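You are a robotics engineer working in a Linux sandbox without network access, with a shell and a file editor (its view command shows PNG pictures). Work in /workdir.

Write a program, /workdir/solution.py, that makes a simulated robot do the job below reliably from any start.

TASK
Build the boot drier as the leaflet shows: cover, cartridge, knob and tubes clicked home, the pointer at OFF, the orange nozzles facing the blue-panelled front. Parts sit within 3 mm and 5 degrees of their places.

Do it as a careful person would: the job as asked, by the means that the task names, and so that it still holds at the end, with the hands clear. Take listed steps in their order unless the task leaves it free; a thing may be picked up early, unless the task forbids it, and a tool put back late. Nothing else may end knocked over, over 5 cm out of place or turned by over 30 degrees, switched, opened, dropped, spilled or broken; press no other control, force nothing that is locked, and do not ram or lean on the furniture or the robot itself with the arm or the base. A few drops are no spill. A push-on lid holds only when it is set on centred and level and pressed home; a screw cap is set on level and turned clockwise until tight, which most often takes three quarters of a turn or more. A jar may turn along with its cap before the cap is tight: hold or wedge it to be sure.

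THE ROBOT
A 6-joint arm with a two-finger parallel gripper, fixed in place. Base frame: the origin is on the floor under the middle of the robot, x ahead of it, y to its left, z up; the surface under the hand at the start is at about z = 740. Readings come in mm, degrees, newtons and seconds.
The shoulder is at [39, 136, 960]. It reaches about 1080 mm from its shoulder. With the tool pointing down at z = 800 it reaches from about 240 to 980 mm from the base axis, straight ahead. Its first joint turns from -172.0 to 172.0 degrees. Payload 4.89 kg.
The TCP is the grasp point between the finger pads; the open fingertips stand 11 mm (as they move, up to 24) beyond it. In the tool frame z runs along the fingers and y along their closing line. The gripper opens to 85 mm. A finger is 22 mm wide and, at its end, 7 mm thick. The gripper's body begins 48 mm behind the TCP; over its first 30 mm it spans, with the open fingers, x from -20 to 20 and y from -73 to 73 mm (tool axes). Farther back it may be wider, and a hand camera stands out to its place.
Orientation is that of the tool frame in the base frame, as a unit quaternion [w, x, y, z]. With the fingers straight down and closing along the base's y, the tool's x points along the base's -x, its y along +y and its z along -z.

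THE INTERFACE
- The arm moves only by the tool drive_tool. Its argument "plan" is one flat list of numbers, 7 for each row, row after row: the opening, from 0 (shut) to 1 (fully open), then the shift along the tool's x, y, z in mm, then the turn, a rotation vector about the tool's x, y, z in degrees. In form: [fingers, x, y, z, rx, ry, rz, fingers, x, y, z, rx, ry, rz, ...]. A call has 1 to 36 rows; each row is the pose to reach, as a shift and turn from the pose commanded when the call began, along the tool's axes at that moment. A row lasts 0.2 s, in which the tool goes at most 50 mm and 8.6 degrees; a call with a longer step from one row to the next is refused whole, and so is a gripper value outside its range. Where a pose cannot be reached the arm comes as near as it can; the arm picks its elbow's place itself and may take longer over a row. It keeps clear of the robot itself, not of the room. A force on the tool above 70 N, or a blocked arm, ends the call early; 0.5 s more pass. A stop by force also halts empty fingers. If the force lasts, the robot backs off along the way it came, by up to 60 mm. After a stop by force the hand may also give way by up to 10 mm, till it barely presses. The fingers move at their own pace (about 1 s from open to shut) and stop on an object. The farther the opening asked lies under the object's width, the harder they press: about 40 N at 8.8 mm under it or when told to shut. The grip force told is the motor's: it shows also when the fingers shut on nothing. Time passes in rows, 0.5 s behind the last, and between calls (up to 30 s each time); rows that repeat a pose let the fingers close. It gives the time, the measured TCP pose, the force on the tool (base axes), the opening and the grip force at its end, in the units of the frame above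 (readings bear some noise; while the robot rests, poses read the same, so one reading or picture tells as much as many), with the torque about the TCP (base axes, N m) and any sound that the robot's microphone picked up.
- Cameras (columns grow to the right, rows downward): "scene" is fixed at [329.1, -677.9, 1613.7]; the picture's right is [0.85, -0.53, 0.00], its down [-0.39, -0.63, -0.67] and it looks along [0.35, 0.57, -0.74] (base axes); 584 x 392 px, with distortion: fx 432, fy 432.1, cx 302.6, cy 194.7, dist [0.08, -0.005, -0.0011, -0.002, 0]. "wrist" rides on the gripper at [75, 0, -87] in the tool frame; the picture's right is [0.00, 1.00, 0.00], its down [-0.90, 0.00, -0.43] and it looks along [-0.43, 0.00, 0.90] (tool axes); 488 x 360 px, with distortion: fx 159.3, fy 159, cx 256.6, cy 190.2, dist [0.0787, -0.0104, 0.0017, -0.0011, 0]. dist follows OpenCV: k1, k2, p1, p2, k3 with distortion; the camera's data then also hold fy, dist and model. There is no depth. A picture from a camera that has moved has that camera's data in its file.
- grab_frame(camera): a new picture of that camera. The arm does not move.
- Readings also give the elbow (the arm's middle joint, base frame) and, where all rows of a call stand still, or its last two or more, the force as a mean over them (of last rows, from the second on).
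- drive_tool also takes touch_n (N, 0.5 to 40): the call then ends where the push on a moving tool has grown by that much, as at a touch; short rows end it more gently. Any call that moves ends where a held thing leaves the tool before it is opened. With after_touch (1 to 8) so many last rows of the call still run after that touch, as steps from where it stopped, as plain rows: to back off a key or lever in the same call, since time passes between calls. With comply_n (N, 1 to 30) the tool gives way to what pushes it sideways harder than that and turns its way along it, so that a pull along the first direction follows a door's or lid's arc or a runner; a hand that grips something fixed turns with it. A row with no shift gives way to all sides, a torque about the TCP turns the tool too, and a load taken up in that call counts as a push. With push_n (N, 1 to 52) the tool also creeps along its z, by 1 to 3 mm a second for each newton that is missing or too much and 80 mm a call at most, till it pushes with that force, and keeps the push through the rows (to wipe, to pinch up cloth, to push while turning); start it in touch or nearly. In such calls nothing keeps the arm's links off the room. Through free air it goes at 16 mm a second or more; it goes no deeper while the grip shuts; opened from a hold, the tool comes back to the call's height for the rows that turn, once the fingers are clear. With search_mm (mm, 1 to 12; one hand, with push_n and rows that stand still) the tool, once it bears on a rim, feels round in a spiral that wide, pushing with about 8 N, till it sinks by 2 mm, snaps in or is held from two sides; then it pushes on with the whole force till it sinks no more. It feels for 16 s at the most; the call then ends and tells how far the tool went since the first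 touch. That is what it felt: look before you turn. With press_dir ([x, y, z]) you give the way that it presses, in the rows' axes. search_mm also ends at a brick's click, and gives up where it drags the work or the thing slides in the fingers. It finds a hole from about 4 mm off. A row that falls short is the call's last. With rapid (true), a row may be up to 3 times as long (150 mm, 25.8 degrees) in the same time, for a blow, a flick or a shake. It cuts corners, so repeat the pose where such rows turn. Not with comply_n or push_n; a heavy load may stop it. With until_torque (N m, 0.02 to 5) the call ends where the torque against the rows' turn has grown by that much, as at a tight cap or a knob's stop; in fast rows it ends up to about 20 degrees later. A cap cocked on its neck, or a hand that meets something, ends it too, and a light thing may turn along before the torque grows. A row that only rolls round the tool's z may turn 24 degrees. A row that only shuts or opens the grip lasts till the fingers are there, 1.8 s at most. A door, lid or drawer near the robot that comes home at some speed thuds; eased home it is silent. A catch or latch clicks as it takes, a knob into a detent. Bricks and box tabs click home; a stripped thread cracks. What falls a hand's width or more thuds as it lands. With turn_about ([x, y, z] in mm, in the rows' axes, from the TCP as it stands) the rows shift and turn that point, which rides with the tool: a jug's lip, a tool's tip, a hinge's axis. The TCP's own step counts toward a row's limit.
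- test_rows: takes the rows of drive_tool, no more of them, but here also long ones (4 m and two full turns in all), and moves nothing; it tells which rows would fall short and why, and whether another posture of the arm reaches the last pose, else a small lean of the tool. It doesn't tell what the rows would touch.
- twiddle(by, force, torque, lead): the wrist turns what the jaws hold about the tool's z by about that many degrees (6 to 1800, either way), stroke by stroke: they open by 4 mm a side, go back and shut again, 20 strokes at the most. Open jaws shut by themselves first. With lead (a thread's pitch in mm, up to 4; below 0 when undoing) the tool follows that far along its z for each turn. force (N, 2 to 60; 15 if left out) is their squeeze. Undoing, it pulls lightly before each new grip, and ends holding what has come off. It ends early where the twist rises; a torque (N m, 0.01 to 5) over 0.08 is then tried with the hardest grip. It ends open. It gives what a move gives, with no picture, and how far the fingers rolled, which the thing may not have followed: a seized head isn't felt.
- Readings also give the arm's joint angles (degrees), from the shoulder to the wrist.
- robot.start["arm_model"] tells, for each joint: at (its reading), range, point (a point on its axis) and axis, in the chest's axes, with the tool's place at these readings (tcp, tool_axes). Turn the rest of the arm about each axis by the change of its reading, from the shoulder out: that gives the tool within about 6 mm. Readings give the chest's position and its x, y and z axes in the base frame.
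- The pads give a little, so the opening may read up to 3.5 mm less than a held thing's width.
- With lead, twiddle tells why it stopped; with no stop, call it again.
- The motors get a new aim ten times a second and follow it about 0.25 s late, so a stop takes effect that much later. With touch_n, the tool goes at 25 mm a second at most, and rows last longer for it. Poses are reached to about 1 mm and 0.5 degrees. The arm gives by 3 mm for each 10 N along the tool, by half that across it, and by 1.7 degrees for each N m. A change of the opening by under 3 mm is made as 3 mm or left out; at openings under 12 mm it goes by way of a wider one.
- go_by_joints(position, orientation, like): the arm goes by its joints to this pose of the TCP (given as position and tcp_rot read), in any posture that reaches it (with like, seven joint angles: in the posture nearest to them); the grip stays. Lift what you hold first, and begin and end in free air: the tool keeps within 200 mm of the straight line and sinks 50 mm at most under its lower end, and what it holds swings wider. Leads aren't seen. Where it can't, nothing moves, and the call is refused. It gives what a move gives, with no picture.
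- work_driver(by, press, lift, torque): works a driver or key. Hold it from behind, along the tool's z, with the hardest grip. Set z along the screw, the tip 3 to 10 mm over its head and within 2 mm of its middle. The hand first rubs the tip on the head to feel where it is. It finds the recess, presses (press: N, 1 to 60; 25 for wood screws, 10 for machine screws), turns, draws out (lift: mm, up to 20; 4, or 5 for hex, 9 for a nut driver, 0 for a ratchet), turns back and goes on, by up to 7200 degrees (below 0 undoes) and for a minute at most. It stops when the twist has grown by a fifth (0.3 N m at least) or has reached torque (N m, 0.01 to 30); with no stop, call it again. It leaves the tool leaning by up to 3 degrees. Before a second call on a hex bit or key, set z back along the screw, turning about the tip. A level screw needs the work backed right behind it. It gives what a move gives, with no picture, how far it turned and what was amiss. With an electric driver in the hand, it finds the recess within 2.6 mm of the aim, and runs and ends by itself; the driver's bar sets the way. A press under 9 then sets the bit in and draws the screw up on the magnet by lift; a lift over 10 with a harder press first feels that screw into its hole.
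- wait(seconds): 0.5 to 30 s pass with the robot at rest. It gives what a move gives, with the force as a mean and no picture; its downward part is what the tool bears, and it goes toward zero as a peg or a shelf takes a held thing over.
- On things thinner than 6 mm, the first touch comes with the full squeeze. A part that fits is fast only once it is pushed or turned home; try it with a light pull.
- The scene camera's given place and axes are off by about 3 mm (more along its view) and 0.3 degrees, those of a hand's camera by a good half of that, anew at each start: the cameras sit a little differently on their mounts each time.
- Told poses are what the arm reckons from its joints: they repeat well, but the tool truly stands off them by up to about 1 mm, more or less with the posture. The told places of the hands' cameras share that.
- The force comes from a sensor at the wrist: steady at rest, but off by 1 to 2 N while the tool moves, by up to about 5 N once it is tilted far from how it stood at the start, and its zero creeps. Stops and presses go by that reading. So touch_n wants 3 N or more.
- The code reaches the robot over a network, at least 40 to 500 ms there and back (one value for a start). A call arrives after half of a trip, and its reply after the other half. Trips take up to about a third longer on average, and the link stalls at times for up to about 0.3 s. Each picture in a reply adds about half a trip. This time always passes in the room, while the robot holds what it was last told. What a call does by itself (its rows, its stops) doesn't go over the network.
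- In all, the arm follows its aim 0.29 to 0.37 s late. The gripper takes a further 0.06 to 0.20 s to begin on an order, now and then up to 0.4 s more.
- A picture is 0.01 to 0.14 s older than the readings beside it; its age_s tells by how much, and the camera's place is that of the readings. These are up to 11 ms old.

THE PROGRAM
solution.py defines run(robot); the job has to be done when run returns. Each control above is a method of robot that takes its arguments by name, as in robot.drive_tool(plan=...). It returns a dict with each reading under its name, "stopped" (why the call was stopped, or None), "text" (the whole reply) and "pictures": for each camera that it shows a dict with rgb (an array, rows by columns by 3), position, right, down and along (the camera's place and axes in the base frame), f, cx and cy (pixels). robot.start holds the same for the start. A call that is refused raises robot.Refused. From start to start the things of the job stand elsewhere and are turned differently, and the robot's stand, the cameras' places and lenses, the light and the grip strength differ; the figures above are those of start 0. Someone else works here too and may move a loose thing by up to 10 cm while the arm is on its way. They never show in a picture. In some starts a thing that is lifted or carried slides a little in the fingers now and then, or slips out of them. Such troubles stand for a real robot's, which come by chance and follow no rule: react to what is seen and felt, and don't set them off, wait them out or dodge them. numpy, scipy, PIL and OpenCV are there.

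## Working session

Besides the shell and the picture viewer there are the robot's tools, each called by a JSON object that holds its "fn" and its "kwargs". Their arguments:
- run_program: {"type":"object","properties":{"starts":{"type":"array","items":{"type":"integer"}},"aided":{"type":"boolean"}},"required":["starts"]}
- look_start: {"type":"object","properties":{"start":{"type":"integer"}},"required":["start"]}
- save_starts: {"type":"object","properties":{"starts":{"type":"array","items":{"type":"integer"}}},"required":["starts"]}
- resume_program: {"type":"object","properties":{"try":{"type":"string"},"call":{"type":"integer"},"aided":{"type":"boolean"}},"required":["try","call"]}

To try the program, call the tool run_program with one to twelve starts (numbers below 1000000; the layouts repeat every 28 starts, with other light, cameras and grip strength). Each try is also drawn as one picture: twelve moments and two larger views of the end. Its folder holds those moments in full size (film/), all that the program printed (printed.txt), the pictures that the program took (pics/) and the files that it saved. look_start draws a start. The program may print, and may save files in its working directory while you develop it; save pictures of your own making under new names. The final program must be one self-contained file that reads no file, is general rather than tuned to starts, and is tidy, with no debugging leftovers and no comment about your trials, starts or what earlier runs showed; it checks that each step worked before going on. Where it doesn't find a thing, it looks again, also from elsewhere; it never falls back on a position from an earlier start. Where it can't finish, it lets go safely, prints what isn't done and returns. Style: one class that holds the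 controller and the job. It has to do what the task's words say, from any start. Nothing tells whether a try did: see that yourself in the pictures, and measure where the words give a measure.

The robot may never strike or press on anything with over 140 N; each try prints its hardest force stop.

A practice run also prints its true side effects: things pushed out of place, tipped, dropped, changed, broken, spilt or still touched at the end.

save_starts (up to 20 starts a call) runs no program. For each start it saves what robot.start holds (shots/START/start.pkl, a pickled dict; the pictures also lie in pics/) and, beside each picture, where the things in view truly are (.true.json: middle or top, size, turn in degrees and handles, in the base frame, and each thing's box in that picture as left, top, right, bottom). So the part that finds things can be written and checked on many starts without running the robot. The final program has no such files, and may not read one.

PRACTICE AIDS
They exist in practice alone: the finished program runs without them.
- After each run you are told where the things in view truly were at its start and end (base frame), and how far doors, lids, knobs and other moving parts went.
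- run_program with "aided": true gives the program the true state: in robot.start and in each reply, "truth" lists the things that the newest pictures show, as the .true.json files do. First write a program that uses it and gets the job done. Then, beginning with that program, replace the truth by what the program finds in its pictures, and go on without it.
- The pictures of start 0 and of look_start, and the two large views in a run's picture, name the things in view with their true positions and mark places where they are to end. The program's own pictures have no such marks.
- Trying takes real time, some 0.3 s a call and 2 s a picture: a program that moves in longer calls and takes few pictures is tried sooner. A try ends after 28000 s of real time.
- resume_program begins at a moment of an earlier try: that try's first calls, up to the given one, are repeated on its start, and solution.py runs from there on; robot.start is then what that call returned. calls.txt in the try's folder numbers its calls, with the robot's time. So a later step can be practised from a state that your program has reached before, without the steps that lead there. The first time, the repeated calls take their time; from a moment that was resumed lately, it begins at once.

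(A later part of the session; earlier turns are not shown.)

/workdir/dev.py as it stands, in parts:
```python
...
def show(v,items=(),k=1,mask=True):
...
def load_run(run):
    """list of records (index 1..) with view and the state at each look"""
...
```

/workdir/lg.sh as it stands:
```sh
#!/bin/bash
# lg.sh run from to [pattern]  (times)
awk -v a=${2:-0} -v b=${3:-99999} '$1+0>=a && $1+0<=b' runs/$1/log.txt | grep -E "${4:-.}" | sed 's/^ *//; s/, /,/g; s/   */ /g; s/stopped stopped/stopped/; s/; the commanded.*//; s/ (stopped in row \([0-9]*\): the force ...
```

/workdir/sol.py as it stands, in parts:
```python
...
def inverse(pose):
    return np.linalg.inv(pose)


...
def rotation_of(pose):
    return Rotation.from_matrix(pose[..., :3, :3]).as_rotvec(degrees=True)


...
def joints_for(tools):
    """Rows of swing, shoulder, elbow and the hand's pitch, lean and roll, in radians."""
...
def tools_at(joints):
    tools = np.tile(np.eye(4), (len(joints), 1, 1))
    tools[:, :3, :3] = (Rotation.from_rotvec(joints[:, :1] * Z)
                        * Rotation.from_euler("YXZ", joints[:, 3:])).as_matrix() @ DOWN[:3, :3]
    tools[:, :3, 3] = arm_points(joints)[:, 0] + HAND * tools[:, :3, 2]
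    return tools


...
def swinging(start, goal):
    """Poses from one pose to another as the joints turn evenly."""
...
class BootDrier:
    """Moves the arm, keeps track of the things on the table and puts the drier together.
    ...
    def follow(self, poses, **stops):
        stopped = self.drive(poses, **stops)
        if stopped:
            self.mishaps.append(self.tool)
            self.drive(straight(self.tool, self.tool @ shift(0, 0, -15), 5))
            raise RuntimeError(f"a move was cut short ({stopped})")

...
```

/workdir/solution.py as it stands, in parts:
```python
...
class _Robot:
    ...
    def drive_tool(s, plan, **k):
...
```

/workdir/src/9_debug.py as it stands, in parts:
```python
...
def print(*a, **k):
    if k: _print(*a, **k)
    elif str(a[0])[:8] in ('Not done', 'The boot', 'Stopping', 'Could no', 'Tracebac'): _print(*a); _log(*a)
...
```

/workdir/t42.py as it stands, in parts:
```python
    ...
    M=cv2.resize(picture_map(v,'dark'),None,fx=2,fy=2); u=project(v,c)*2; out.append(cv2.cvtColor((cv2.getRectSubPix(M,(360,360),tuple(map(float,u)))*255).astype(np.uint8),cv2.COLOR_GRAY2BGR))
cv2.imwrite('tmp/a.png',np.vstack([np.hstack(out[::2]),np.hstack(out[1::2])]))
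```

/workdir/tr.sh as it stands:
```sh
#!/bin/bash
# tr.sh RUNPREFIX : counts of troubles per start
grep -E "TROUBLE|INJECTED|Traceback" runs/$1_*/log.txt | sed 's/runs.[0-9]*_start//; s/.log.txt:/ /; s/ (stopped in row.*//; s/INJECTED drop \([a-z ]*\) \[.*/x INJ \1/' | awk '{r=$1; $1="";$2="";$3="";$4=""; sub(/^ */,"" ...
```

{"fn": "run_program", "kwargs": {"starts": [28,29,30,31,32,33,34,35,36,37,38,40], "aided": true}}

```text
start 28: the program ran to its end; ended at 784 s after 314 calls; force stops 0; side effects: none; picture: runs/022_start28/film.png
truly, at the start (base frame, mm): blower unit middle [554.0, -160.0, 783.0], turned 178.0 degrees; orange boot nozzle middle [646.0, 159.0, 788.0], turned -80.0 degrees; orange boot nozzle middle [737.0, -482.0, 788.0], turned -91.0 degrees; yellow glove cap middle [807.0, -101.0, 767.0], turned -11.0 degrees; yellow glove cap middle [459.0, -324.0, 767.0], turned -93.0 degrees; air filter middle [758.0, -396.0, 759.0], turned 55.0 degrees; long tube middle [736.0, 176.0, 822.0], turned -80.0 degrees; long tube middle [829.0, -484.0, 822.0], turned -91.0 degrees; short tube middle [750.0, 103.0, 792.0], turned -80.0 degrees; short tube middle [831.0, -410.0, 792.0], turned -91.0 degrees; blue filter cover middle [539.0, 106.0, 762.0], turned -53.0 degrees; green scent cartridge middle [664.0, -412.0, 763.0], turned -136.0 degrees; timer knob middle [606.0, -405.0, 758.0], turned -91.0 degrees; cover board middle [630.0, 118.0, 752.0], turned -80.0 degrees
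truly, at the end (base frame, mm): blower unit middle [554.0, -160.0, 783.0], turned 177.0 degrees; orange boot nozzle middle [448.0, -190.0, 976.0], turned 177.0 degrees; orange boot nozzle middle [657.0, -200.0, 976.0], turned 179.0 degrees; yellow glove cap middle [667.0, -115.0, 904.0], turned 173.0 degrees; yellow glove cap middle [444.0, -105.0, 904.0], turned 174.0 degrees; air filter middle [552.0, -205.0, 817.0], turned -3.0 degrees; long tube middle [447.0, -207.0, 880.0], turned -131.0 degrees; long tube middle [656.0, -216.0, 880.0], turned -92.0 degrees; short tube middle [668.0, -115.0, 850.0], turned -72.0 degrees; short tube middle [444.0, -105.0, 850.0], turned -132.0 degrees; blue filter cover middle [552.0, -205.0, 820.0], turned -3.0 degrees; green scent cartridge middle [592.0, -116.0, 829.0], turned -142.0 degrees; timer knob middle [520.0, -113.0, 816.0], turned 177.0 degrees
The boot drier is built.

start 29: the program ran to its end; ended at 918 s after 366 calls; force stops 0; side effects: none; picture: runs/022_start29/film.png
truly, at the start (base frame, mm): blower unit middle [516.0, -500.0, 783.0], turned -134.0 degrees; orange boot nozzle middle [741.0, -326.0, 788.0], turned -135.0 degrees; orange boot nozzle middle [349.0, -758.0, 788.0], turned -135.0 degrees; yellow glove cap middle [376.0, -364.0, 767.0], turned -41.0 degrees; yellow glove cap middle [196.0, -462.0, 767.0], turned 72.0 degrees; air filter middle [296.0, -812.0, 751.0], turned 111.0 degrees; long tube middle [806.0, -391.0, 822.0], turned -135.0 degrees; long tube middle [414.0, -823.0, 822.0], turned -135.0 degrees; short tube middle [753.0, -444.0, 792.0], turned -135.0 degrees; short tube middle [467.0, -771.0, 792.0], turned -135.0 degrees; blue filter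 cover middle [628.0, -265.0, 762.0], turned -135.0 degrees; green scent cartridge middle [354.0, -676.0, 763.0], turned 33.0 degrees; timer knob middle [307.0, -612.0, 758.0], turned -135.0 degrees
truly, at the end (base frame, mm): blower unit middle [515.0, -500.0, 783.0], turned -135.0 degrees; orange boot nozzle middle [613.0, -449.0, 976.0], turned -135.0 degrees; orange boot nozzle middle [466.0, -598.0, 976.0], turned -135.0 degrees; yellow glove cap middle [557.0, -384.0, 904.0], turned 27.0 degrees; yellow glove cap middle [400.0, -544.0, 904.0], turned 118.0 degrees; air filter middle [484.0, -718.0, 757.0], turned 176.0 degrees; long tube middle [625.0, -461.0, 880.0], turned -146.0 degrees; long tube middle [478.0, -610.0, 880.0], turned -120.0 degrees; short tube middle [558.0, -384.0, 850.0], turned 134.0 degrees; short tube middle [400.0, -544.0, 850.0], turned -132.0 degrees; blue filter cover middle [547.0, -531.0, 820.0], turned -135.0 degrees; green scent cartridge middle [508.0, -442.0, 829.0], turned 101.0 degrees; timer knob middle [457.0, -493.0, 816.0], turned -136.0 degrees
The boot drier is built.

start 30: the program ran to its end; ended at 905 s after 381 calls; force stops 0; side effects: none; picture: runs/022_start30/film.png
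truly, at the start (base frame, mm): blower unit middle [496.0, -287.0, 783.0], turned -162.0 degrees; orange boot nozzle middle [591.0, 21.0, 788.0], turned -86.0 degrees; orange boot nozzle middle [630.0, -632.0, 788.0], turned -98.0 degrees; yellow glove cap middle [580.0, -45.0, 775.0], turned 37.0 degrees; yellow glove cap middle [548.0, -618.0, 775.0], turned -87.0 degrees; air filter middle [329.0, -526.0, 751.0], turned 91.0 degrees; long tube middle [683.0, 28.0, 822.0], turned -86.0 degrees; long tube middle [721.0, -646.0, 822.0], turned -98.0 degrees; short tube middle [688.0, -46.0, 792.0], turned -86.0 degrees; short tube middle [732.0, -572.0, 792.0], turned -98.0 degrees; blue filter cover middle [471.0, -25.0, 762.0], turned -86.0 degrees; green scent cartridge middle [579.0, -550.0, 771.0], turned -98.0 degrees; timer knob middle [509.0, -539.0, 758.0], turned -98.0 degrees
truly, at the end (base frame, mm): blower unit middle [496.0, -286.0, 783.0], turned -162.0 degrees; orange boot nozzle middle [407.0, -350.0, 976.0], turned -163.0 degrees; orange boot nozzle middle [607.0, -287.0, 976.0], turned -164.0 degrees; yellow glove cap middle [588.0, -204.0, 904.0], turned -18.0 degrees; yellow glove cap middle [373.0, -272.0, 904.0], turned 27.0 degrees; air filter middle [251.0, -478.0, 751.0], turned 89.0 degrees; long tube middle [611.0, -304.0, 880.0], turned -113.0 degrees; long tube middle [411.0, -367.0, 880.0], turned -105.0 degrees; short tube middle [587.0, -204.0, 850.0], turned -105.0 degrees; short tube middle [374.0, -272.0, 850.0], turned -177.0 degrees; blue filter cover middle [509.0, -329.0, 820.0], turned -162.0 degrees; green scent cartridge middle [516.0, -232.0, 829.0], turned -86.0 degrees; timer knob middle [448.0, -254.0, 816.0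], turned -162.0 degrees; cover board middle [571.0, -18.0, 752.0], turned -86.0 degrees
The boot drier is built.

start 31: the program ran to its end; ended at 513 s after 214 calls; force stops 0; side effects: wj scent is still touched; picture: runs/022_start31/film.png
truly, at the start (base frame, mm): blower unit middle [644.0, -304.0, 783.0], turned -90.0 degrees; orange boot nozzle middle [696.0, 18.0, 788.0], turned -85.0 degrees; orange boot nozzle middle [733.0, -589.0, 788.0], turned -90.0 degrees; yellow glove cap middle [484.0, -325.0, 767.0], turned -166.0 degrees; yellow glove cap middle [791.0, -316.0, 767.0], turned -43.0 degrees; air filter middle [428.0, -495.0, 751.0], turned -134.0 degrees; long tube middle [788.0, 26.0, 822.0], turned -85.0 degrees; long tube middle [825.0, -589.0, 822.0], turned -90.0 degrees; short tube middle [794.0, -48.0, 792.0], turned -85.0 degrees; short tube middle [825.0, -515.0, 792.0], turned -90.0 degrees; blue filter cover middle [592.0, -45.0, 762.0], turned 160.0 degrees; green scent cartridge middle [662.0, -530.0, 763.0], turned 79.0 degrees; timer knob middle [600.0, -515.0, 758.0], turned -90.0 degrees
truly, at the end (base frame, mm): blower unit middle [644.0, -304.0, 783.0], turned -90.0 degrees; orange boot nozzle middle [696.0, 18.0, 788.0], turned -85.0 degrees; orange boot nozzle middle [733.0, -589.0, 788.0], turned -90.0 degrees; yellow glove cap middle [484.0, -325.0, 767.0], turned -166.0 degrees; yellow glove cap middle [791.0, -316.0, 767.0], turned -43.0 degrees; air filter middle [430.0, -498.0, 751.0], turned -136.0 degrees; long tube middle [788.0, 26.0, 822.0], turned -85.0 degrees; long tube middle [825.0, -589.0, 822.0], turned -90.0 degrees; short tube middle [794.0, -48.0, 792.0], turned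 -85.0 degrees; short tube middle [825.0, -515.0, 792.0], turned -90.0 degrees; blue filter cover middle [688.0, -304.0, 820.0], turned 90.0 degrees; green scent cartridge middle [421.0, -481.0, 792.0], turned -162.0 degrees; timer knob middle [600.0, -515.0, 758.0], turned -90.0 degrees; filter board middle [710.0, -552.0, 752.0], turned -90.0 degrees; handle board middle [610.0, -780.0, 813.0], turned 0.0 degrees; long green panel middle [610.0, -820.0, 769.0], turned 0.0 degrees
Stopping: the cartridge could not be fitted
Could not clear the hand: a move was cut short (stopped in row 3: the force on the tool changed by as much as was asked; the commanded pose now lies on the row's line, as far along as the tool got)
Not done: cartridge, knob, long tube, long tube, nozzle, nozzle, short tube, short tube, cap, cap

start 32: the program ran to its end; ended at 1098 s after 416 calls; force stops 0; side effects: none; picture: runs/022_start32/film.png
truly, at the start (base frame, mm): blower unit middle [538.0, -197.0, 783.0], turned 177.0 degrees; orange boot nozzle middle [590.0, 103.0, 788.0], turned -81.0 degrees; orange boot nozzle middle [522.0, -436.0, 788.0], turned -83.0 degrees; yellow glove cap middle [909.0, 60.0, 767.0], turned -114.0 degrees; yellow glove cap middle [781.0, -534.0, 767.0], turned -21.0 degrees; air filter middle [562.0, -546.0, 751.0], turned 17.0 degrees; long tube middle [681.0, 117.0, 822.0], turned -81.0 degrees; long tube middle [614.0, -425.0, 822.0], turned -83.0 degrees; short tube middle [693.0, 44.0, 792.0], turned -81.0 degrees; short tube middle [605.0, -352.0, 792.0], turned -83.0 degrees; blue filter cover middle [487.0, 43.0, 762.0], turned -148.0 degrees; green scent cartridge middle [451.0, -370.0, 771.0], turned -83.0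 degrees; timer knob middle [382.0, -378.0, 758.0], turned -83.0 degrees; filter board middle [495.0, -402.0, 752.0], turned -83.0 degrees; leaflet middle [807.0, -257.0, 873.0], turned -90.0 degrees
truly, at the end (base frame, mm): blower unit middle [538.0, -196.0, 783.0], turned 177.0 degrees; orange boot nozzle middle [431.0, -225.0, 976.0], turned 177.0 degrees; orange boot nozzle middle [633.0, -237.0, 976.0], turned -160.0 degrees; yellow glove cap middle [652.0, -152.0, 904.0], turned 127.0 degrees; yellow glove cap middle [428.0, -140.0, 904.0], turned -163.0 degrees; air filter middle [535.0, -240.0, 817.0], turned -3.0 degrees; long tube middle [430.0, -242.0, 880.0], turned -118.0 degrees; long tube middle [640.0, -253.0, 880.0], turned -72.0 degrees; short tube middle [652.0, -152.0, 850.0], turned -88.0 degrees; short tube middle [429.0, -140.0, 850.0], turned -165.0 degrees; blue filter cover middle [535.0, -241.0, 820.0], turned 177.0 degrees; green scent cartridge middle [576.0, -153.0, 829.0], turned -42.0 degrees; timer knob middle [504.0, -149.0, 816.0], turned 177.0 degrees; cover board middle [574.0, 63.0, 752.0], turned -81.0 degrees
The boot drier is built.

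start 33: the program ran to its end; ended at 1006 s after 410 calls; force stops 0; side effects: none; picture: runs/022_start33/film.png
truly, at the start (base frame, mm): blower unit middle [532.0, -165.0, 783.0], turned 177.0 degrees; orange boot nozzle middle [564.0, 73.0, 788.0], turned -90.0 degrees; orange boot nozzle middle [604.0, -432.0, 788.0], turned -93.0 degrees; yellow glove cap middle [752.0, 42.0, 767.0], turned 36.0 degrees; yellow glove cap middle [351.0, -502.0, 767.0], turned 15.0 degrees; air filter middle [526.0, -475.0, 757.0], turned 90.0 degrees; long tube middle [657.0, 73.0, 822.0], turned -90.0 degrees; long tube middle [696.0, -436.0, 822.0], turned -93.0 degrees; short tube middle [657.0, -1.0, 792.0], turned -90.0 degrees; short tube middle [699.0, -362.0, 792.0], turned -93.0 degrees; blue filter cover middle [442.0, 34.0, 762.0], turned -90.0 degrees; green scent cartridge middle [544.0, -355.0, 771.0], turned -93.0 degrees; timer knob middle [474.0, -352.0, 758.0], turned -93.0 degrees; cover board middle [542.0, 35.0, 752.0], turned -90.0 degrees; blue side brush middle [550.0, 221.0, 773.0], turned -90.0 degrees; side brush board middle [550.0, 265.0, 755.0], turned -90.0 degrees
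truly, at the end (base frame, mm): blower unit middle [531.0, -165.0, 783.0], turned 177.0 degrees; orange boot nozzle middle [425.0, -193.0, 976.0], turned 177.0 degrees; orange boot nozzle middle [634.0, -204.0, 976.0], turned 176.0 degrees; yellow glove cap middle [646.0, -120.0, 904.0], turned -76.0 degrees; yellow glove cap middle [421.0, -109.0, 904.0], turned 160.0 degrees; air filter middle [528.0, -209.0, 817.0], turned 177.0 degrees; long tube middle [423.0, -211.0, 880.0], turned -125.0 degrees; long tube middle [633.0, -221.0, 880.0], turned -81.0 degrees; short tube middle [645.0, -120.0, 850.0], turned 96.0 degrees; short tube middle [421.0, -108.0, 850.0], turned -19.0 degrees; blue filter cover middle [529.0, -209.0, 820.0], turned 177.0 degrees; green scent cartridge middle [569.0, -121.0, 829.0], turned -76.0 degrees; timer knob middle [497.0, -117.0, 816.0], turned 178.0 degrees; cover board middle [542.0, 34.0, 752.0], turned -90.0 degrees
The boot drier is built.

start 34: the program ran to its end; ended at 758 s after 319 calls; force stops 1, the hardest at 70 N; side effects: none; picture: runs/022_start34/film.png
truly, at the start (base frame, mm): blower unit middle [579.0, -242.0, 783.0], turned -180.0 degrees; orange boot nozzle middle [709.0, 65.0, 788.0], turned -91.0 degrees; orange boot nozzle middle [653.0, -482.0, 788.0], turned -94.0 degrees; yellow glove cap middle [756.0, -89.0, 767.0], turned -170.0 degrees; yellow glove cap middle [728.0, -579.0, 767.0], turned 90.0 degrees; air filter middle [549.0, -587.0, 751.0], turned 30.0 degrees; long tube middle [802.0, 63.0, 822.0], turned -91.0 degrees; long tube middle [745.0, -488.0, 822.0], turned -94.0 degrees; short tube middle [800.0, -11.0, 792.0], turned -91.0 degrees; short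 tube middle [750.0, -414.0, 792.0], turned -94.0 degrees; blue filter cover middle [586.0, 31.0, 762.0], turned -91.0 degrees; green scent cartridge middle [595.0, -404.0, 771.0], turned -94.0 degrees; timer knob middle [526.0, -381.0, 758.0], turned 172.0 degrees; blue side brush middle [650.0, 259.0, 773.0], turned -90.0 degrees; blue side brush middle [650.0, 171.0, 773.0], turned -90.0 degrees; side brush board middle [650.0, 215.0, 755.0], turned -90.0 degrees
truly, at the end (base frame, mm): blower unit middle [580.0, -242.0, 783.0], turned -180.0 degrees; orange boot nozzle middle [475.0, -277.0, 976.0], turned -180.0 degrees; orange boot nozzle middle [685.0, -276.0, 976.0], turned 180.0 degrees; yellow glove cap middle [691.0, -191.0, 904.0], turned 142.0 degrees; yellow glove cap middle [467.0, -192.0, 904.0], turned 148.0 degrees; air filter middle [579.0, -287.0, 817.0], turned 0.0 degrees; long tube middle [475.0, -294.0, 880.0], turned -144.0 degrees; long tube middle [685.0, -293.0, 880.0], turned -76.0 degrees; short tube middle [691.0, -191.0, 850.0], turned -104.0 degrees; short tube middle [467.0, -192.0, 850.0], turned -114.0 degrees; blue filter cover middle [580.0, -286.0, 820.0], turned -180.0 degrees; green scent cartridge middle [615.0, -196.0, 829.0], turned -74.0 degrees; timer knob middle [543.0, -197.0, 816.0], turned 179.0 degrees
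The boot drier is built.

start 35: the program ran to its end; ended at 1799 s after 682 calls; force stops 0; side effects: none; picture: runs/022_start35/film.png
truly, at the start (base frame, mm): blower unit middle [664.0, -165.0, 783.0], turned 174.0 degrees; orange boot nozzle middle [714.0, 73.0, 788.0], turned -87.0 degrees; orange boot nozzle middle [658.0, -440.0, 788.0], turned -91.0 degrees; yellow glove cap middle [893.0, 70.0, 767.0], turned -166.0 degrees; yellow glove cap middle [706.0, -543.0, 767.0], turned 49.0 degrees; air filter middle [495.0, -458.0, 759.0], turned 63.0 degrees; long tube middle [806.0, 78.0, 822.0], turned -87.0 degrees; long tube middle [750.0, -442.0, 822.0], turned -91.0 degrees; short tube middle [810.0, 4.0, 792.0], turned -87.0 degrees; short tube middle [752.0, -368.0, 792.0], turned -91.0 degrees; blue filter cover middle [593.0, 30.0, 762.0], turned -87.0 degrees; green scent cartridge middle [614.0, -368.0, 763.0], turned 49.0 degrees; timer knob middle [527.0, -363.0, 758.0], turned -91.0 degrees
truly, at the end (base frame, mm): blower unit middle [656.0, -164.0, 783.0], turned 174.0 degrees; orange boot nozzle middle [757.0, -208.0, 976.0], turned 175.0 degrees; orange boot nozzle middle [548.0, -188.0, 976.0], turned 175.0 degrees; yellow glove cap middle [772.0, -125.0, 904.0], turned -180.0 degrees; yellow glove cap middle [549.0, -103.0, 904.0], turned 143.0 degrees; air filter middle [652.0, -208.0, 817.0], turned 174.0 degrees; long tube middle [546.0, -205.0, 880.0], turned -114.0 degrees; long tube middle [755.0, -225.0, 880.0], turned -81.0 degrees; short tube middle [772.0, -125.0, 850.0], turned -140.0 degrees; short tube middle [549.0, -103.0, 850.0], turned -77.0 degrees; blue filter cover middle [651.0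, -208.0, 820.0], turned -6.0 degrees; green scent cartridge middle [696.0, -122.0, 829.0], turned 111.0 degrees; timer knob middle [624.0, -115.0, 816.0], turned 174.0 degrees
The boot drier is built.

start 36: the program ran to its end; ended at 1855 s after 861 calls; force stops 0; side effects: wj head short0 on the floor; picture: runs/022_start36/film.png
truly, at the start (base frame, mm): blower unit middle [437.0, -210.0, 783.0], turned -4.0 degrees; orange boot nozzle middle [582.0, 172.0, 788.0], turned -86.0 degrees; orange boot nozzle middle [683.0, -439.0, 788.0], turned -90.0 degrees; yellow glove cap middle [638.0, -198.0, 767.0], turned 67.0 degrees; yellow glove cap middle [665.0, -118.0, 767.0], turned 41.0 degrees; air filter middle [405.0, -381.0, 751.0], turned -93.0 degrees; long tube middle [674.0, 178.0, 822.0], turned -86.0 degrees; long tube middle [775.0, -439.0, 822.0], turned -90.0 degrees; short tube middle [679.0, 104.0, 792.0], turned -86.0 degrees; short tube middle [775.0, -365.0, 792.0], turned -90.0 degrees; blue filter cover middle [458.0, 114.0, 762.0], turned -83.0 degrees; green scent cartridge middle [620.0, -365.0, 771.0], turned -90.0 degrees; timer knob middle [550.0, -365.0, 758.0], turned -90.0 degrees; cover board middle [561.0, 134.0, 752.0], turned -86.0 degrees; blue side brush middle [600.0, 271.0, 773.0], turned -90.0 degrees; leaflet middle [929.0, -150.0, 873.0], turned -90.0 degrees
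truly, at the end (base frame, mm): blower unit middle [436.0, -204.0, 783.0], turned -6.0 degrees; orange boot nozzle middle [346.0, -157.0, 976.0], turned 28.0 degrees; orange boot nozzle middle [544.0, -182.0, 976.0], turned -5.0 degrees; yellow glove cap middle [316.0, -253.0, 914.0], turned 42.0 degrees; air filter middle [413.0, -349.0, 751.0], turned -87.0 degrees; long tube middle [337.0, -142.0, 880.0], turned -151.0 degrees; long tube middle [546.0, -164.0, 880.0], turned -89.0 degrees; short tube middle [542.0, -266.0, 850.0], turned -143.0 degrees; short tube middle [319.0, -242.0, 850.0], turned -124.0 degrees; blue filter cover middle [441.0, -160.0, 820.0], turned 174.0 degrees; green scent cartridge middle [395.0, -246.0, 829.0], turned -96.0 degrees; timer knob middle [467.0, -253.0, 816.0], turned -5.0 degrees
Stopping: the cap could not be fitted
Not done: cap

start 37: the program ran to its end; ended at 2095 s after 821 calls; force stops 0; side effects: none; picture: runs/022_start37/film.png
truly, at the start (base frame, mm): blower unit middle [575.0, -318.0, 783.0], turned -175.0 degrees; orange boot nozzle middle [610.0, -77.0, 788.0], turned -92.0 degrees; orange boot nozzle middle [636.0, -633.0, 788.0], turned -92.0 degrees; yellow glove cap middle [796.0, -58.0, 767.0], turned -108.0 degrees; yellow glove cap middle [409.0, -647.0, 767.0], turned -64.0 degrees; air filter middle [347.0, -418.0, 751.0], turned -119.0 degrees; long tube middle [703.0, -80.0, 822.0], turned -92.0 degrees; long tube middle [728.0, -636.0, 822.0], turned -92.0 degrees; short tube middle [700.0, -154.0, 792.0], turned -92.0 degrees; short tube middle [731.0, -562.0, 792.0], turned -92.0 degrees; blue filter cover middle [506.0, -121.0, 762.0], turned 116.0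 degrees; green scent cartridge middle [566.0, -542.0, 763.0], turned 49.0 degrees; timer knob middle [506.0, -555.0, 758.0], turned -92.0 degrees
truly, at the end (base frame, mm): blower unit middle [574.0, -318.0, 783.0], turned -174.0 degrees; orange boot nozzle middle [473.0, -363.0, 976.0], turned -175.0 degrees; orange boot nozzle middle [682.0, -343.0, 976.0], turned -174.0 degrees; yellow glove cap middle [796.0, -58.0, 767.0], turned -108.0 degrees; yellow glove cap middle [411.0, -654.0, 767.0], turned -65.0 degrees; air filter middle [579.0, -363.0, 817.0], turned -174.0 degrees; long tube middle [684.0, -359.0, 880.0], turned -112.0 degrees; long tube middle [475.0, -380.0, 880.0], turned -98.0 degrees; short tube middle [681.0, -257.0, 850.0], turned -91.0 degrees; short tube middle [634.0, -305.0, 825.0], turned -87.0 degrees; blue filter cover middle [579.0, -362.0, 820.0], turned 6.0 degrees; green scent cartridge middle [606.0, -269.0, 829.0], turned -13.0 degrees; timer knob middle [534.0, -276.0, 816.0], turned -174.0 degrees; blue side brush middle [550.0, 71.0, 773.0], turned -90.0 degrees; cover board middle [590.0, -108.0, 752.0], turned -94.0 degrees
Stopping: the short tube could not be fitted
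Not done: short tube, cap, cap

start 38: the program ran to its end; ended at 925 s after 370 calls; force stops 1, the hardest at 70 N; side effects: none; picture: runs/022_start38/film.png
truly, at the start (base frame, mm): blower unit middle [460.0, -235.0, 783.0], turned -1.0 degrees; orange boot nozzle middle [622.0, 80.0, 788.0], turned -91.0 degrees; orange boot nozzle middle [640.0, -583.0, 788.0], turned -86.0 degrees; yellow glove cap middle [904.0, 26.0, 767.0], turned 154.0 degrees; yellow glove cap middle [724.0, -239.0, 767.0], turned 78.0 degrees; air filter middle [299.0, -555.0, 751.0], turned 128.0 degrees; long tube middle [714.0, 79.0, 822.0], turned -91.0 degrees; long tube middle [732.0, -577.0, 822.0], turned -86.0 degrees; short tube middle [713.0, 5.0, 792.0], turned -91.0 degrees; short tube middle [727.0, -503.0, 792.0], turned -86.0 degrees; blue filter cover middle [499.0, 45.0, 762.0], turned -91.0 degrees; green scent cartridge middle [573.0, -514.0, 771.0], turned -86.0 degrees; timer knob middle [517.0, -497.0, 758.0], turned 87.0 degrees; blue side brush middle [550.0, 171.0, 773.0], turned -90.0 degrees; cover board middle [598.0, 44.0, 752.0], turned -91.0 degrees; blue side brush middle [550.0, 259.0, 773.0], turned -90.0 degrees
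truly, at the end (base frame, mm): blower unit middle [460.0, -235.0, 783.0], turned -1.0 degrees; orange boot nozzle middle [356.0, -200.0, 976.0], turned 0.0 degrees; orange boot nozzle middle [566.0, -203.0, 976.0], turned 0.0 degrees; yellow glove cap middle [571.0, -287.0, 904.0], turned -81.0 degrees; yellow glove cap middle [347.0, -284.0, 904.0], turned 44.0 degrees; air filter middle [461.0, -191.0, 817.0], turned 179.0 degrees; long tube middle [356.0, -182.0, 880.0], turned -145.0 degrees; long tube middle [566.0, -185.0, 880.0], turned -69.0 degrees; short tube middle [571.0, -287.0, 850.0], turned -130.0 degrees; short tube middle [347.0, -284.0, 850.0], turned -103.0 degrees; blue filter cover middle [461.0, -191.0, 820.0], turned 179.0 degrees; green scent cartridge middle [423.0, -280.0, 829.0], turned -86.0 degrees; timer knob middle [495.0, -281.0, 816.0], turned -2.0 degrees
The boot drier is built.

start 40: the program ran to its end; ended at 1788 s after 703 calls; force stops 0; side effects: none; picture: runs/022_start40/film.png
truly, at the start (base frame, mm): blower unit middle [470.0, -477.0, 783.0], turned -127.0 degrees; orange boot nozzle middle [775.0, -337.0, 788.0], turned -132.0 degrees; orange boot nozzle middle [349.0, -758.0, 788.0], turned -135.0 degrees; yellow glove cap middle [421.0, -203.0, 767.0], turned 148.0 degrees; yellow glove cap middle [326.0, -857.0, 767.0], turned 36.0 degrees; air filter middle [160.0, -725.0, 751.0], turned -113.0 degrees; long tube middle [843.0, -398.0, 822.0], turned -132.0 degrees; long tube middle [414.0, -823.0, 822.0], turned -135.0 degrees; short tube middle [794.0, -453.0, 792.0], turned -132.0 degrees; short tube middle [467.0, -771.0, 792.0], turned -135.0 degrees; blue filter cover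 middle [642.0, -291.0, 762.0], turned -90.0 degrees; green scent cartridge middle [339.0, -654.0, 763.0], turned -128.0 degrees; timer knob middle [307.0, -612.0, 758.0], turned -135.0 degrees; handle board middle [127.0, -806.0, 813.0], turned -45.0 degrees; long green panel middle [99.0, -834.0, 769.0], turned -45.0 degrees; long green panel middle [71.0, -863.0, 769.0], turned -45.0 degrees
truly, at the end (base frame, mm): blower unit middle [472.0, -475.0, 783.0], turned -129.0 degrees; orange boot nozzle middle [564.0, -415.0, 976.0], turned -129.0 degrees; orange boot nozzle middle [433.0, -579.0, 976.0], turned -128.0 degrees; yellow glove cap middle [503.0, -357.0, 904.0], turned 7.0 degrees; yellow glove cap middle [150.0, -506.0, 761.0], turned -91.0 degrees; air filter middle [506.0, -503.0, 817.0], turned -129.0 degrees; long tube middle [578.0, -426.0, 880.0], turned -151.0 degrees; long tube middle [446.0, -589.0, 880.0], turned -119.0 degrees; short tube middle [503.0, -356.0, 850.0], turned -161.0 degrees; short tube middle [362.0, -531.0, 850.0], turned -141.0 degrees; blue filter cover middle [507.0, -503.0, 820.0], turned -129.0 degrees; green scent cartridge middle [459.0, -419.0, 829.0], turned 132.0 degrees; timer knob middle [414.0, -475.0, 816.0], turned -127.0 degrees
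Stopping: the cap could not be fitted
Not done: cap
```

```bash
cd /workdir && ./tr.sh 022 | sed 's/[0-9]*x [a-z ]* slipped out of fingers; //g'
```

```text
29: 1x INJ filter; 1x INJ cap; 
30: 1x fingers did not close on filter; 1x INJ nozzle; 1x nozzle does not stand in its seat; 
31: 1x INJ filter; 1x filter does not stand in its seat; 1x INJ cartridge; 15x a move was cut short; 
32: 1x INJ nozzle; 1x a move was cut short; 1x INJ short tube; 
33: 1x INJ filter; 1x INJ nozzle; 1x nozzle did not find its seat; 1x a move was cut short; 1x INJ short tube; 
34: 1x INJ short tube; 
35: 1x INJ cover; 1x row 1 steps farther than a row can; nothing moved; 1x INJ cartridge; 2x INJ nozzle; 1x there was no room to take nozzle; 
36: 1x INJ filter; 1x INJ cap; 14x no cap is to be seen; 2x cap is not where it was; 
37: 1x cover is not where it was; 1x INJ cover; 2x INJ cartridge; 1x cartridge does not stand in its seat; 1x nozzle is not where it was; 1x INJ short tube; 1x no short tube is to be seen; 14x there was no room to take short tube; 
38: 1x INJ nozzle; 
40: 2x INJ cartridge; 1x cartridge does not stand in its seat; 2x INJ cap; 1x cap is not where it was; 13x row 1 steps farther than a row can; nothing moved; 
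```

```bash
cd /workdir
export W=180; for s in 29 30 31; do echo == $s; ./lg.sh 022_start$s 60 175 'INJ|TROUBLE|study|stock|seat|STEP' | head -9; done; echo == 32; ./lg.sh 022_start32 0 9999 'INJ|TROUBLE|REVIEW|stopped st|seat.*nozzle|STEP [6-9]|STEP 1[01]' 
```

```text
== 29
103.5 c37 INJECTED drop filter [513.0,-598.0,972.0]
110.0 c39 TROUBLE the filter slipped out of the fingers
110.0 c39 STEP 0 filter 1
116.1 c45 stock p15 []
124.0 c48 seat p16 [0.52] aside 1.4 above -0.1 tilt 1.4 twist 0.1 err [61.1,188.7,61.5] yaw 49.7 tilt 1.4/8
124.0 c48 STEP 1 cover 0
169.8 c67 seat p19 [0.94] aside 0.3 above 0.0 tilt 0.2 twist 0.0 CLICKED err [-0.8,0.7,1.5] yaw -0.3 tilt 0.2/0
169.8 c67 STEP 2 cartridge 0
== 30
98.4 c35 TROUBLE the fingers did not close on the filter
98.4 c35 STEP 0 filter 1
106.7 c42 stock p15 []
115.0 c45 seat p16 [0.51] aside 1.7 above -0.1 tilt 0.4 twist 0.2 err [255.9,149.1,66.6] yaw 108.8 tilt 0.4/0
115.0 c45 STEP 1 cover 0
159.5 c65 seat p19 [0.96] aside 0.2 above 0.0 tilt 0.4 twist 0.2 CLICKED err [-0.6,-0.2,0.3] yaw -0.2 tilt 0.4/0
159.5 c65 STEP 2 cartridge 0
== 31
107.2 c36 INJECTED drop filter [430.0,-495.0,1015.0]
114.7 c38 TROUBLE the filter slipped out of the fingers
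114.7 c38 STEP 0 filter 1
127.6 c46 stock p15 []
136.8 c49 seat p16 [0.57] aside 3.8 above -0.1 tilt 0.7 twist -0.1 err [256.1,189.3,66.5] yaw 45.5 tilt 0.7/0
136.8 c49 TROUBLE the filter does not stand in its seat
136.8 c49 STEP 0 filter 2
146.8 c56 stock p19 []
155.4 c59 seat p20 [0.52] aside 2.7 above -0.0 tilt 1.2 twist -0.4 err [257.1,189.4,66.6] yaw 45.2 tilt 1.2/0
== 32
347.9 c142 stopped in row 3: the held thing left the tool
407.3 c169 stopped in row 2: the held thing left the tool
414.1 c174 STEP 6 nozzle 0
460.4 c192 STEP 7 nozzle 0
489.4 c202 INJECTED drop nozzle [595.0,23.0,1055.0]
493.8 c204 TROUBLE the nozzle slipped out of the fingers
493.8 c204 STEP 7 nozzle 1
543.5 c220 TROUBLE a move was cut short touch row 14
543.5 c220 STEP 7 nozzle 2
676.0 c263 STEP 8 short tube 0
742.4 c289 stopped in row 2: the held thing left the tool
749.1 c294 STEP 9 short tube 0
786.7 c306 INJECTED drop short tube [509.0,-188.0,1120.0]
792.1 c308 TROUBLE the short tube slipped out of the fingers
792.1 c308 STEP 9 short tube 1
913.6 c348 stopped in row 6: it sank and bears again,or is held from two sides
939.9 c363 STEP 10 cap 0
995.5 c383 STEP 11 cap 0
1092.4 c414 REVIEW [0.65,0.13,0.15,0.82,0.5,0.71,0.87,0.72] []
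```

```bash
cd /workdir && export W=200; echo == 40; t=$(grep -m1 "row 1 steps" runs/022_start40/log.txt | awk '{print $1}'); ./lg.sh 022_start40 $(echo "$t-60" | bc) $(echo "$t+70" | bc) | tail -14; echo == 35; t=$(grep -m1 "row 1 steps" runs/022_start35/log.txt | awk '{print $1}'); ./lg.sh 022_start35 $(echo "$t-40" | bc) $t | tail -6
```

```text
== 40
1695.8 c657 inspect p130 cap [0.78,0.78,0.38,0.49,0.37,0.37,0.85] moved [-0.7,0.8,-0.0] err [-0.7,1.9,0.3] yaw 179.8 tilt 90.0/90
1697.0 c658 TROUBLE row 1 steps farther than a row can; nothing moved
1697.0 c658 STEP 11 cap 14
1724.8 c670 stock p133 [('cap',[150.0,-505.0,761.0],90,'')]
1766.7 c682 study p136 cap best 0.79 moved [0.5,-0.1,-0.0] err [0.4,1.1,0.2] yaw 179.6 tilt 90.0/90
1766.7 c682 plan cap tcp [3.7,-6.5,38.5] w41 lean 52 effort 13 joints [-118.0,33.0,120.0,30.0,45.0,-51.0] direct 0.8s
1778.8 c684 TROUBLE row 1 steps farther than a row can; nothing moved
1778.8 c684 STEP 11 cap 15
1778.8 c684 plan cap tcp [4.3,-7.4,37.6] w41 lean 45 effort 11 joints [-116.0,31.0,122.0,22.0,40.0,-58.0] direct 0.8s
1781.6 c687 inspect p137 cap [0.77,0.77,0.38,0.55,0.43,0.38,0.85] moved [-0.8,1.0,0.0] err [-0.5,2.2,0.2] yaw 179.0 tilt 90.0/90
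1782.8 c688 TROUBLE row 1 steps farther than a row can; nothing moved
1782.8 c688 Stopping: the cap could not be fitted
1788.0 c690 Not done: cap
1788.0 c690 END 11
== 35
1780.8 c669 lower aside 0.2 above 23.2 tilt 0.2 twist 0.0 lean 10 -> aside 0.4 above 0.3 tilt 0.2 twist 0.0 lean 10 [0.0,0.0,1.0]
1784.5 c672 unit p135 [0.66] moved [-0.5,0.3,-0.1] -0.03 err [0.1,0.5,0.8] yaw 0.4 tilt 0.0/0
1784.5 c672 seat p135 [0.79] aside 0.1 above 0.3 tilt 0.4 twist 0.0 err [0.4,0.2,0.6] yaw 30.7 tilt 0.4/0
1793.5 c679 REVIEW [0.69,0.13,0.13,0.84,0.83,0.72,0.9,0.76] []
1799.1 c681 The boot drier is built.
1799.1 c681 END 12bash: bc: command not found
bash: bc: command not found
bash: bc: command not found
```

```bash
cd /workdir && export W=190; echo == 35; grep -m1 -B5 "row 1 steps" runs/022_start35/log.txt | cut -c1-190; echo == 40;  grep -m1 -B6 "row 1 steps" runs/022_start40/log.txt | cut -c1-190; echo == 36; ./lg.sh 022_start36 600 900 'STEP|INJ|TROUBLE|seat|lower|push|stock' | head -24; echo == 37; grep -A16 "INJECTED drop short" runs/022_start37/log.txt | grep -v STEP | cut -c1-170; grep -c "DRAG end" runs/022_start37/log.txt
```

```text
== 35
 181.1 c66 stock p18 [('cover', [694.0, 16.0, 763.0], 180, 'err [-1.0, -0.9, 0.7] yaw -179.5 tilt 180.0/180')]
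 213.9 c77   study p21 cover best 0.78 moved [1.5, -0.4, -0.0] err [0.5, -1.3, 0.7] yaw 0.3 tilt 180.0/180
 213.9 c77 plan cover tcp [-5.0, 0.0, 5.4] w58 lean 30 effort 25 joints [-22.0, 36.0, 115.0, -13.0, 27.0, -116.0] STOPOVER 2.8s
 244.2 c82   inspect p22 cover [0.82, 0.4, 0.82, 0.5, 0.29, 0.5, 0.94] moved [-0.3, 0.1, 0.0] err [0.3, -1.2, 0.7] yaw 0.2 tilt 180.0/180
 252.1 c85   closed 58.0
 266.3 c90 TROUBLE row 1 steps farther than a row can; nothing moved
== 40
1266.3 c507   inspect p95 cap [0.3, 0.26, 0.18, 0.31, 0.12, 0.12, 0.29] moved [0.0, 0.0, 0.0] err [-1.0, -10.3, 0.2] yaw -178.8 tilt 89.9/90
1266.3 c507 TROUBLE the cap is not where it was
1266.3 c507 STEP 11 cap 3
1294.1 c519 stock p98 [('cap', [150.0, -505.0, 761.0], 90, '')]
1335.7 c531   study p101 cap best 0.8 moved [0.4, 0.2, -0.0] err [0.2, 1.1, 0.3] yaw 84.5 tilt 90.0/90
1335.7 c531 plan cap tcp [8.6, 0.0, 37.6] w41 lean 45 effort 11 joints [-116.0, 31.0, 122.0, 23.0, 40.0, 123.0] direct 0.7s
1347.8 c533 TROUBLE row 1 steps farther than a row can; nothing moved
== 36
617.0 c258 lower aside 0.0 above 26.4 tilt 0.3 twist 0.0 lean 20 -> aside 0.6 above 1.2 tilt 0.3 twist 0.0 lean 20 [0.8,-0.5,0.8]
620.1 c260 push 28 ['comply_n'] aside 0.7 above 1.1 tilt 0.5 twist 0.0 lean 21 [2.5,1.1,3.5] w 38.0
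624.2 c263 seat p48 [0.81] aside 0.1 above 1.1 tilt 0.2 twist 0.0 err [-0.5,-0.6,-0.4] yaw 135.0 tilt 0.3/0
629.6 c266 lower z 934.9 -> z 920.9 [0.5,-1.1,0.9]
636.8 c270 push 52 ['comply_n'] z 936.6 [1.0,-1.2,0.1] w 22.4
640.3 c273 seat p49 [0.77] aside 0.1 above 0.0 tilt 0.1 twist 0.0 CLICKED err [-0.5,-0.7,-0.5] yaw 135.1 tilt 0.1/0
640.3 c273 STEP 10 cap 0
671.5 c284 INJECTED drop cap [321.0,-257.0,1094.0]
678.4 c286 TROUBLE the cap slipped out of the fingers
678.4 c286 STEP 10 cap 1
692.7 c294 stock p53 []
718.7 c312 stock p61 []
754.0 c324 stock p64 []
801.0 c339 lower aside 0.4 above 22.7 tilt 0.3 twist 0.0 lean 20 -> aside 0.3 above -0.0 tilt 0.2 twist 0.0 lean 20 [0.1,-0.9,2.1]
804.7 c342 seat p67 [0.77] aside 0.7 above 0.0 tilt 0.2 twist 0.0 err [-0.9,-0.7,-1.0] yaw -115.8 tilt 0.2/0
804.7 c342 STEP 11 cap 0
830.5 c360 stock p75 []
864.0 c371 stock p78 []
864.0 c371 TROUBLE no cap is to be seen
864.0 c371 STEP 11 cap 1
891.1 c390 stock p86 []
== 37
 999.0 c405 INJECTED drop short tube [530.0, -299.0, 1130.0]
1003.5 c406    stopped the held thing left the tool
1005.1 c407 TROUBLE the short tube slipped out of the fingers
1024.8 c418 stock p84 []
1052.9 c437 stock p92 []
1084.7 c448 stock p95 []
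1084.7 c448 TROUBLE no short tube is to be seen
1110.4 c466 stock p103 [('short tube', [633.0, -305.0, 826.0], 90, 'err [-1.0, -0.2, 1.3] yaw -179.9 tilt 90.0/90')]
1144.2 c478   study p106 short tube best 0.53 moved [0.2, 0.0, -0.0] err [-0.8, -0.2, 1.3] yaw 90.0 tilt 90.0/90
1144.2 c478   DRAG from [633.0, -305.0, 826.0]
1144.2 c478   DRAG end [654.0, -193.0, 938.0]
1144.2 c478 TROUBLE there was no room to take the short tube
1182.7 c490 stock p109 [('short tube', [633.0, -305.0, 826.0], 90, 'err [-1.0, -0.1, 1.3] yaw 179.4 tilt 90.0/90')]
1210.1 c502   study p112 short tube best 0.55 moved [0.0, -0.2, 0.0] err [-1.0, -0.3, 1.3] yaw 179.5 tilt 90.0/90
14
```

```bash
cd /workdir && python3 - <<'E'
from sol import *; from dev import *
out=[]
for run,i in (('022_start36',52),('022_start36',67),('022_start37',105),('022_start37',83)):
    d=load_run(run)(i); I=show(d.view,d.things,1,False); cv2.putText(I,f'{run[4:]} {i}',(5,20),0,.6,(0,0,255),2); out.append(I)
    print(run,i,[(t['name'][:11],t['centre'],t['tilt']) for t in d.truth if 'cap' in t['name'] or 'short' in t['name']])
cv2.imwrite('tmp/a.png',np.vstack([np.hstack(out[:2]),np.hstack(out[2:])]))
E
sed -n 85,92p runs/022_start35/calls.txt; sed -n 530,535p runs/022_start40/calls.txt; cat > t43.py <<'E'
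from sol import *; from dev import *
g=load_run('022_start40'); a=g(101).tool
for i in range(101,112): d=g(i); print(i,round(d.time),np.round(d.tool[:3,3]),np.round(np.degrees(joints_for(d.tool)[0])))
E
python3 t43.py
```

```text
022_start36 52 [('yellow glov', [423.0, -741.0, 21.0], 90), ('yellow glov', [665.0, -118.0, 767.0], 0), ('short tube', [544.0, -267.0, 850.0], 0), ('short tube', [321.0, -252.0, 850.0], 0)]
022_start36 67 [('yellow glov', [423.0, -741.0, 21.0], 90), ('yellow glov', [321.0, -251.0, 904.0], 0), ('short tube', [544.0, -267.0, 850.0], 0), ('short tube', [321.0, -252.0, 850.0], 0)]
022_start37 105 [('yellow glov', [796.0, -58.0, 767.0], 0), ('yellow glov', [411.0, -654.0, 767.0], 0), ('short tube', [681.0, -257.0, 850.0], 0), ('short tube', [634.0, -305.0, 825.0], 90)]
022_start37 83 [('yellow glov', [796.0, -58.0, 767.0], 0), ('yellow glov', [411.0, -654.0, 767.0], 0), ('short tube', [681.0, -257.0, 850.0], 0), ('short tube', [634.0, -305.0, 825.0], 90)]
85 252.1 s drive_tool
86 253.8 s drive_tool
87 257.2 s drive_tool
88 261.2 s drive_tool
89 264.9 s drive_tool
90 266.3 s drive_tool
91 270.1 s drive_tool
92 280.7 s drive_tool
530 1335.7 s drive_tool
531 1335.7 s grab_frame
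532 1344.1 s drive_tool
533 1347.8 s drive_tool
534 1349.6 s drive_tool
535 1350.5 s drive_tool
101 1336 [ 251. -461.  870.] [-82.  11. 125.  -8.  -2. -11.]
102 1350 [ 121. -494. 1110.] [-115.    2.   95.   21.   32.  107.]
103 1360 [  32. -495.  990.] [-112.   -1.  115.   -4.    7.   59.]
104 1368 [ 155. -524.  991.] [-96.   4. 112.  -7.   3.  22.]
105 1377 [ 243. -433.  990.] [-83.  -5. 120.  -8.  -1. -10.]
106 1393 [  41. -524.  871.] [-110.   13.  121.   -5.    6.   56.]
107 1406 [ 155. -524.  871.] [-96.  14. 120.  -7.   3.  22.]
108 1418 [ 252. -462.  871.] [-82.  11. 125.  -8.  -2. -11.]
109 1435 [ 136. -478. 1098.] [-115.    5.   94.   31.   34.  -30.]
110 1447 [  32. -495.  991.] [-112.   -1.  115.   -4.    7.   59.]
111 1455 [ 154. -523.  991.] [-96.   3. 112.  -7.   3.  22.]
```

View /workdir/tmp/a.png

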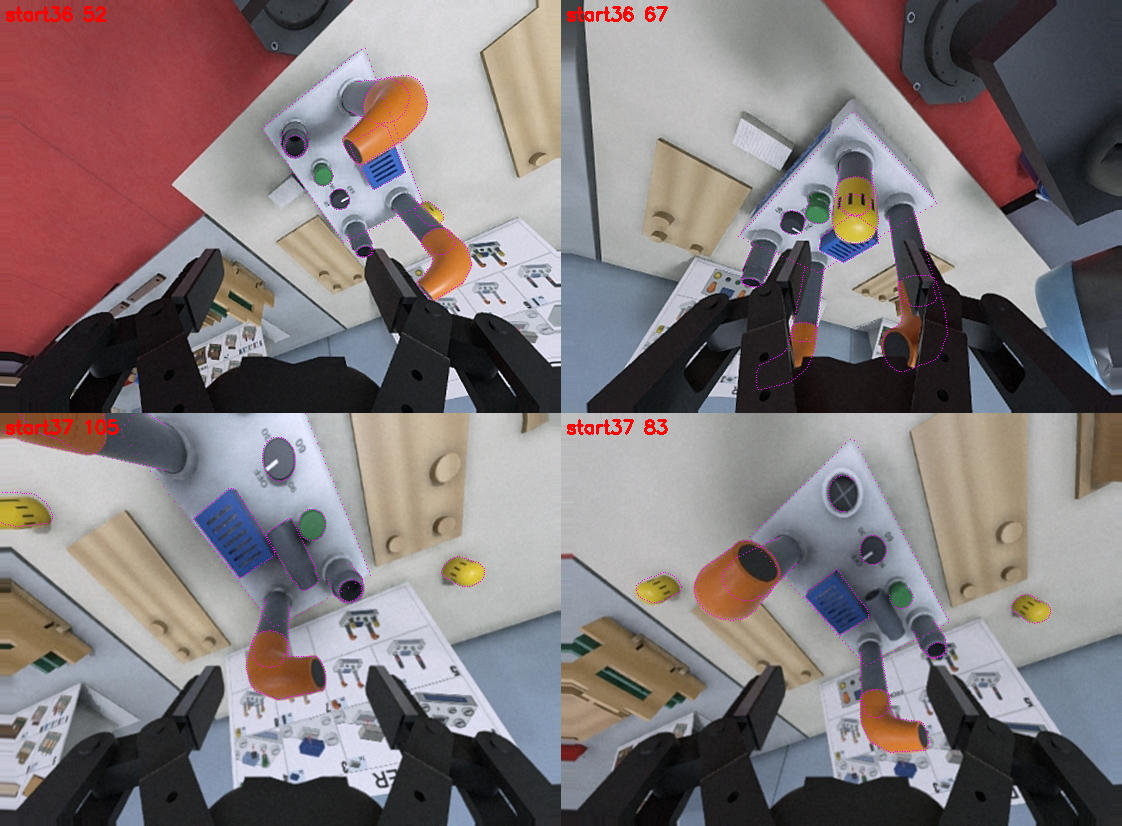

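```bash
cd /workdir && cat sol.py > solution.py && cat >> solution.py <<'E'


def run(robot):
    b = BootDrier(robot)
    def test(J):
        T = tools_at(np.radians([J]))[0]
        r = inverse(b.tool) @ swinging(b.tool, T)[::-3][::-1]
        t = robot.test_rows(plan=np.c_[np.ones(len(r)), r[:, :3, 3], rotation_of(r)].ravel().tolist())
        print(J, len(r), t['text'][:330].replace('\n', ' '))
    b.follow(swinging(b.tool, tools_at(np.radians([[-100, 0, 95, 0, 0, 60]]))[0]))
    for J in ([-115, 2, 95, 21, 32, 107], [-116, 2, 95, 23, 40, 123], [-116, 31, 122, 23, 40, 123]):
        test(J)
    G = tools_at(np.radians([[-116, 2, 95, 23, 40, 123]]))[0]
    r = inverse(b.tool) @ swinging(b.tool, G)
    o = robot.drive_tool(plan=np.c_[np.ones(len(r)), r[:, :3, 3], rotation_of(r)].ravel().tolist())
    print(o['stopped'], '|', o['text'][:500], list(o))
    print([(j['range']) for j in robot.start['arm_model']['joints']] if 'joints' in robot.start['arm_model'] else list(robot.start['arm_model']))
E
```

```text
(no output)
```

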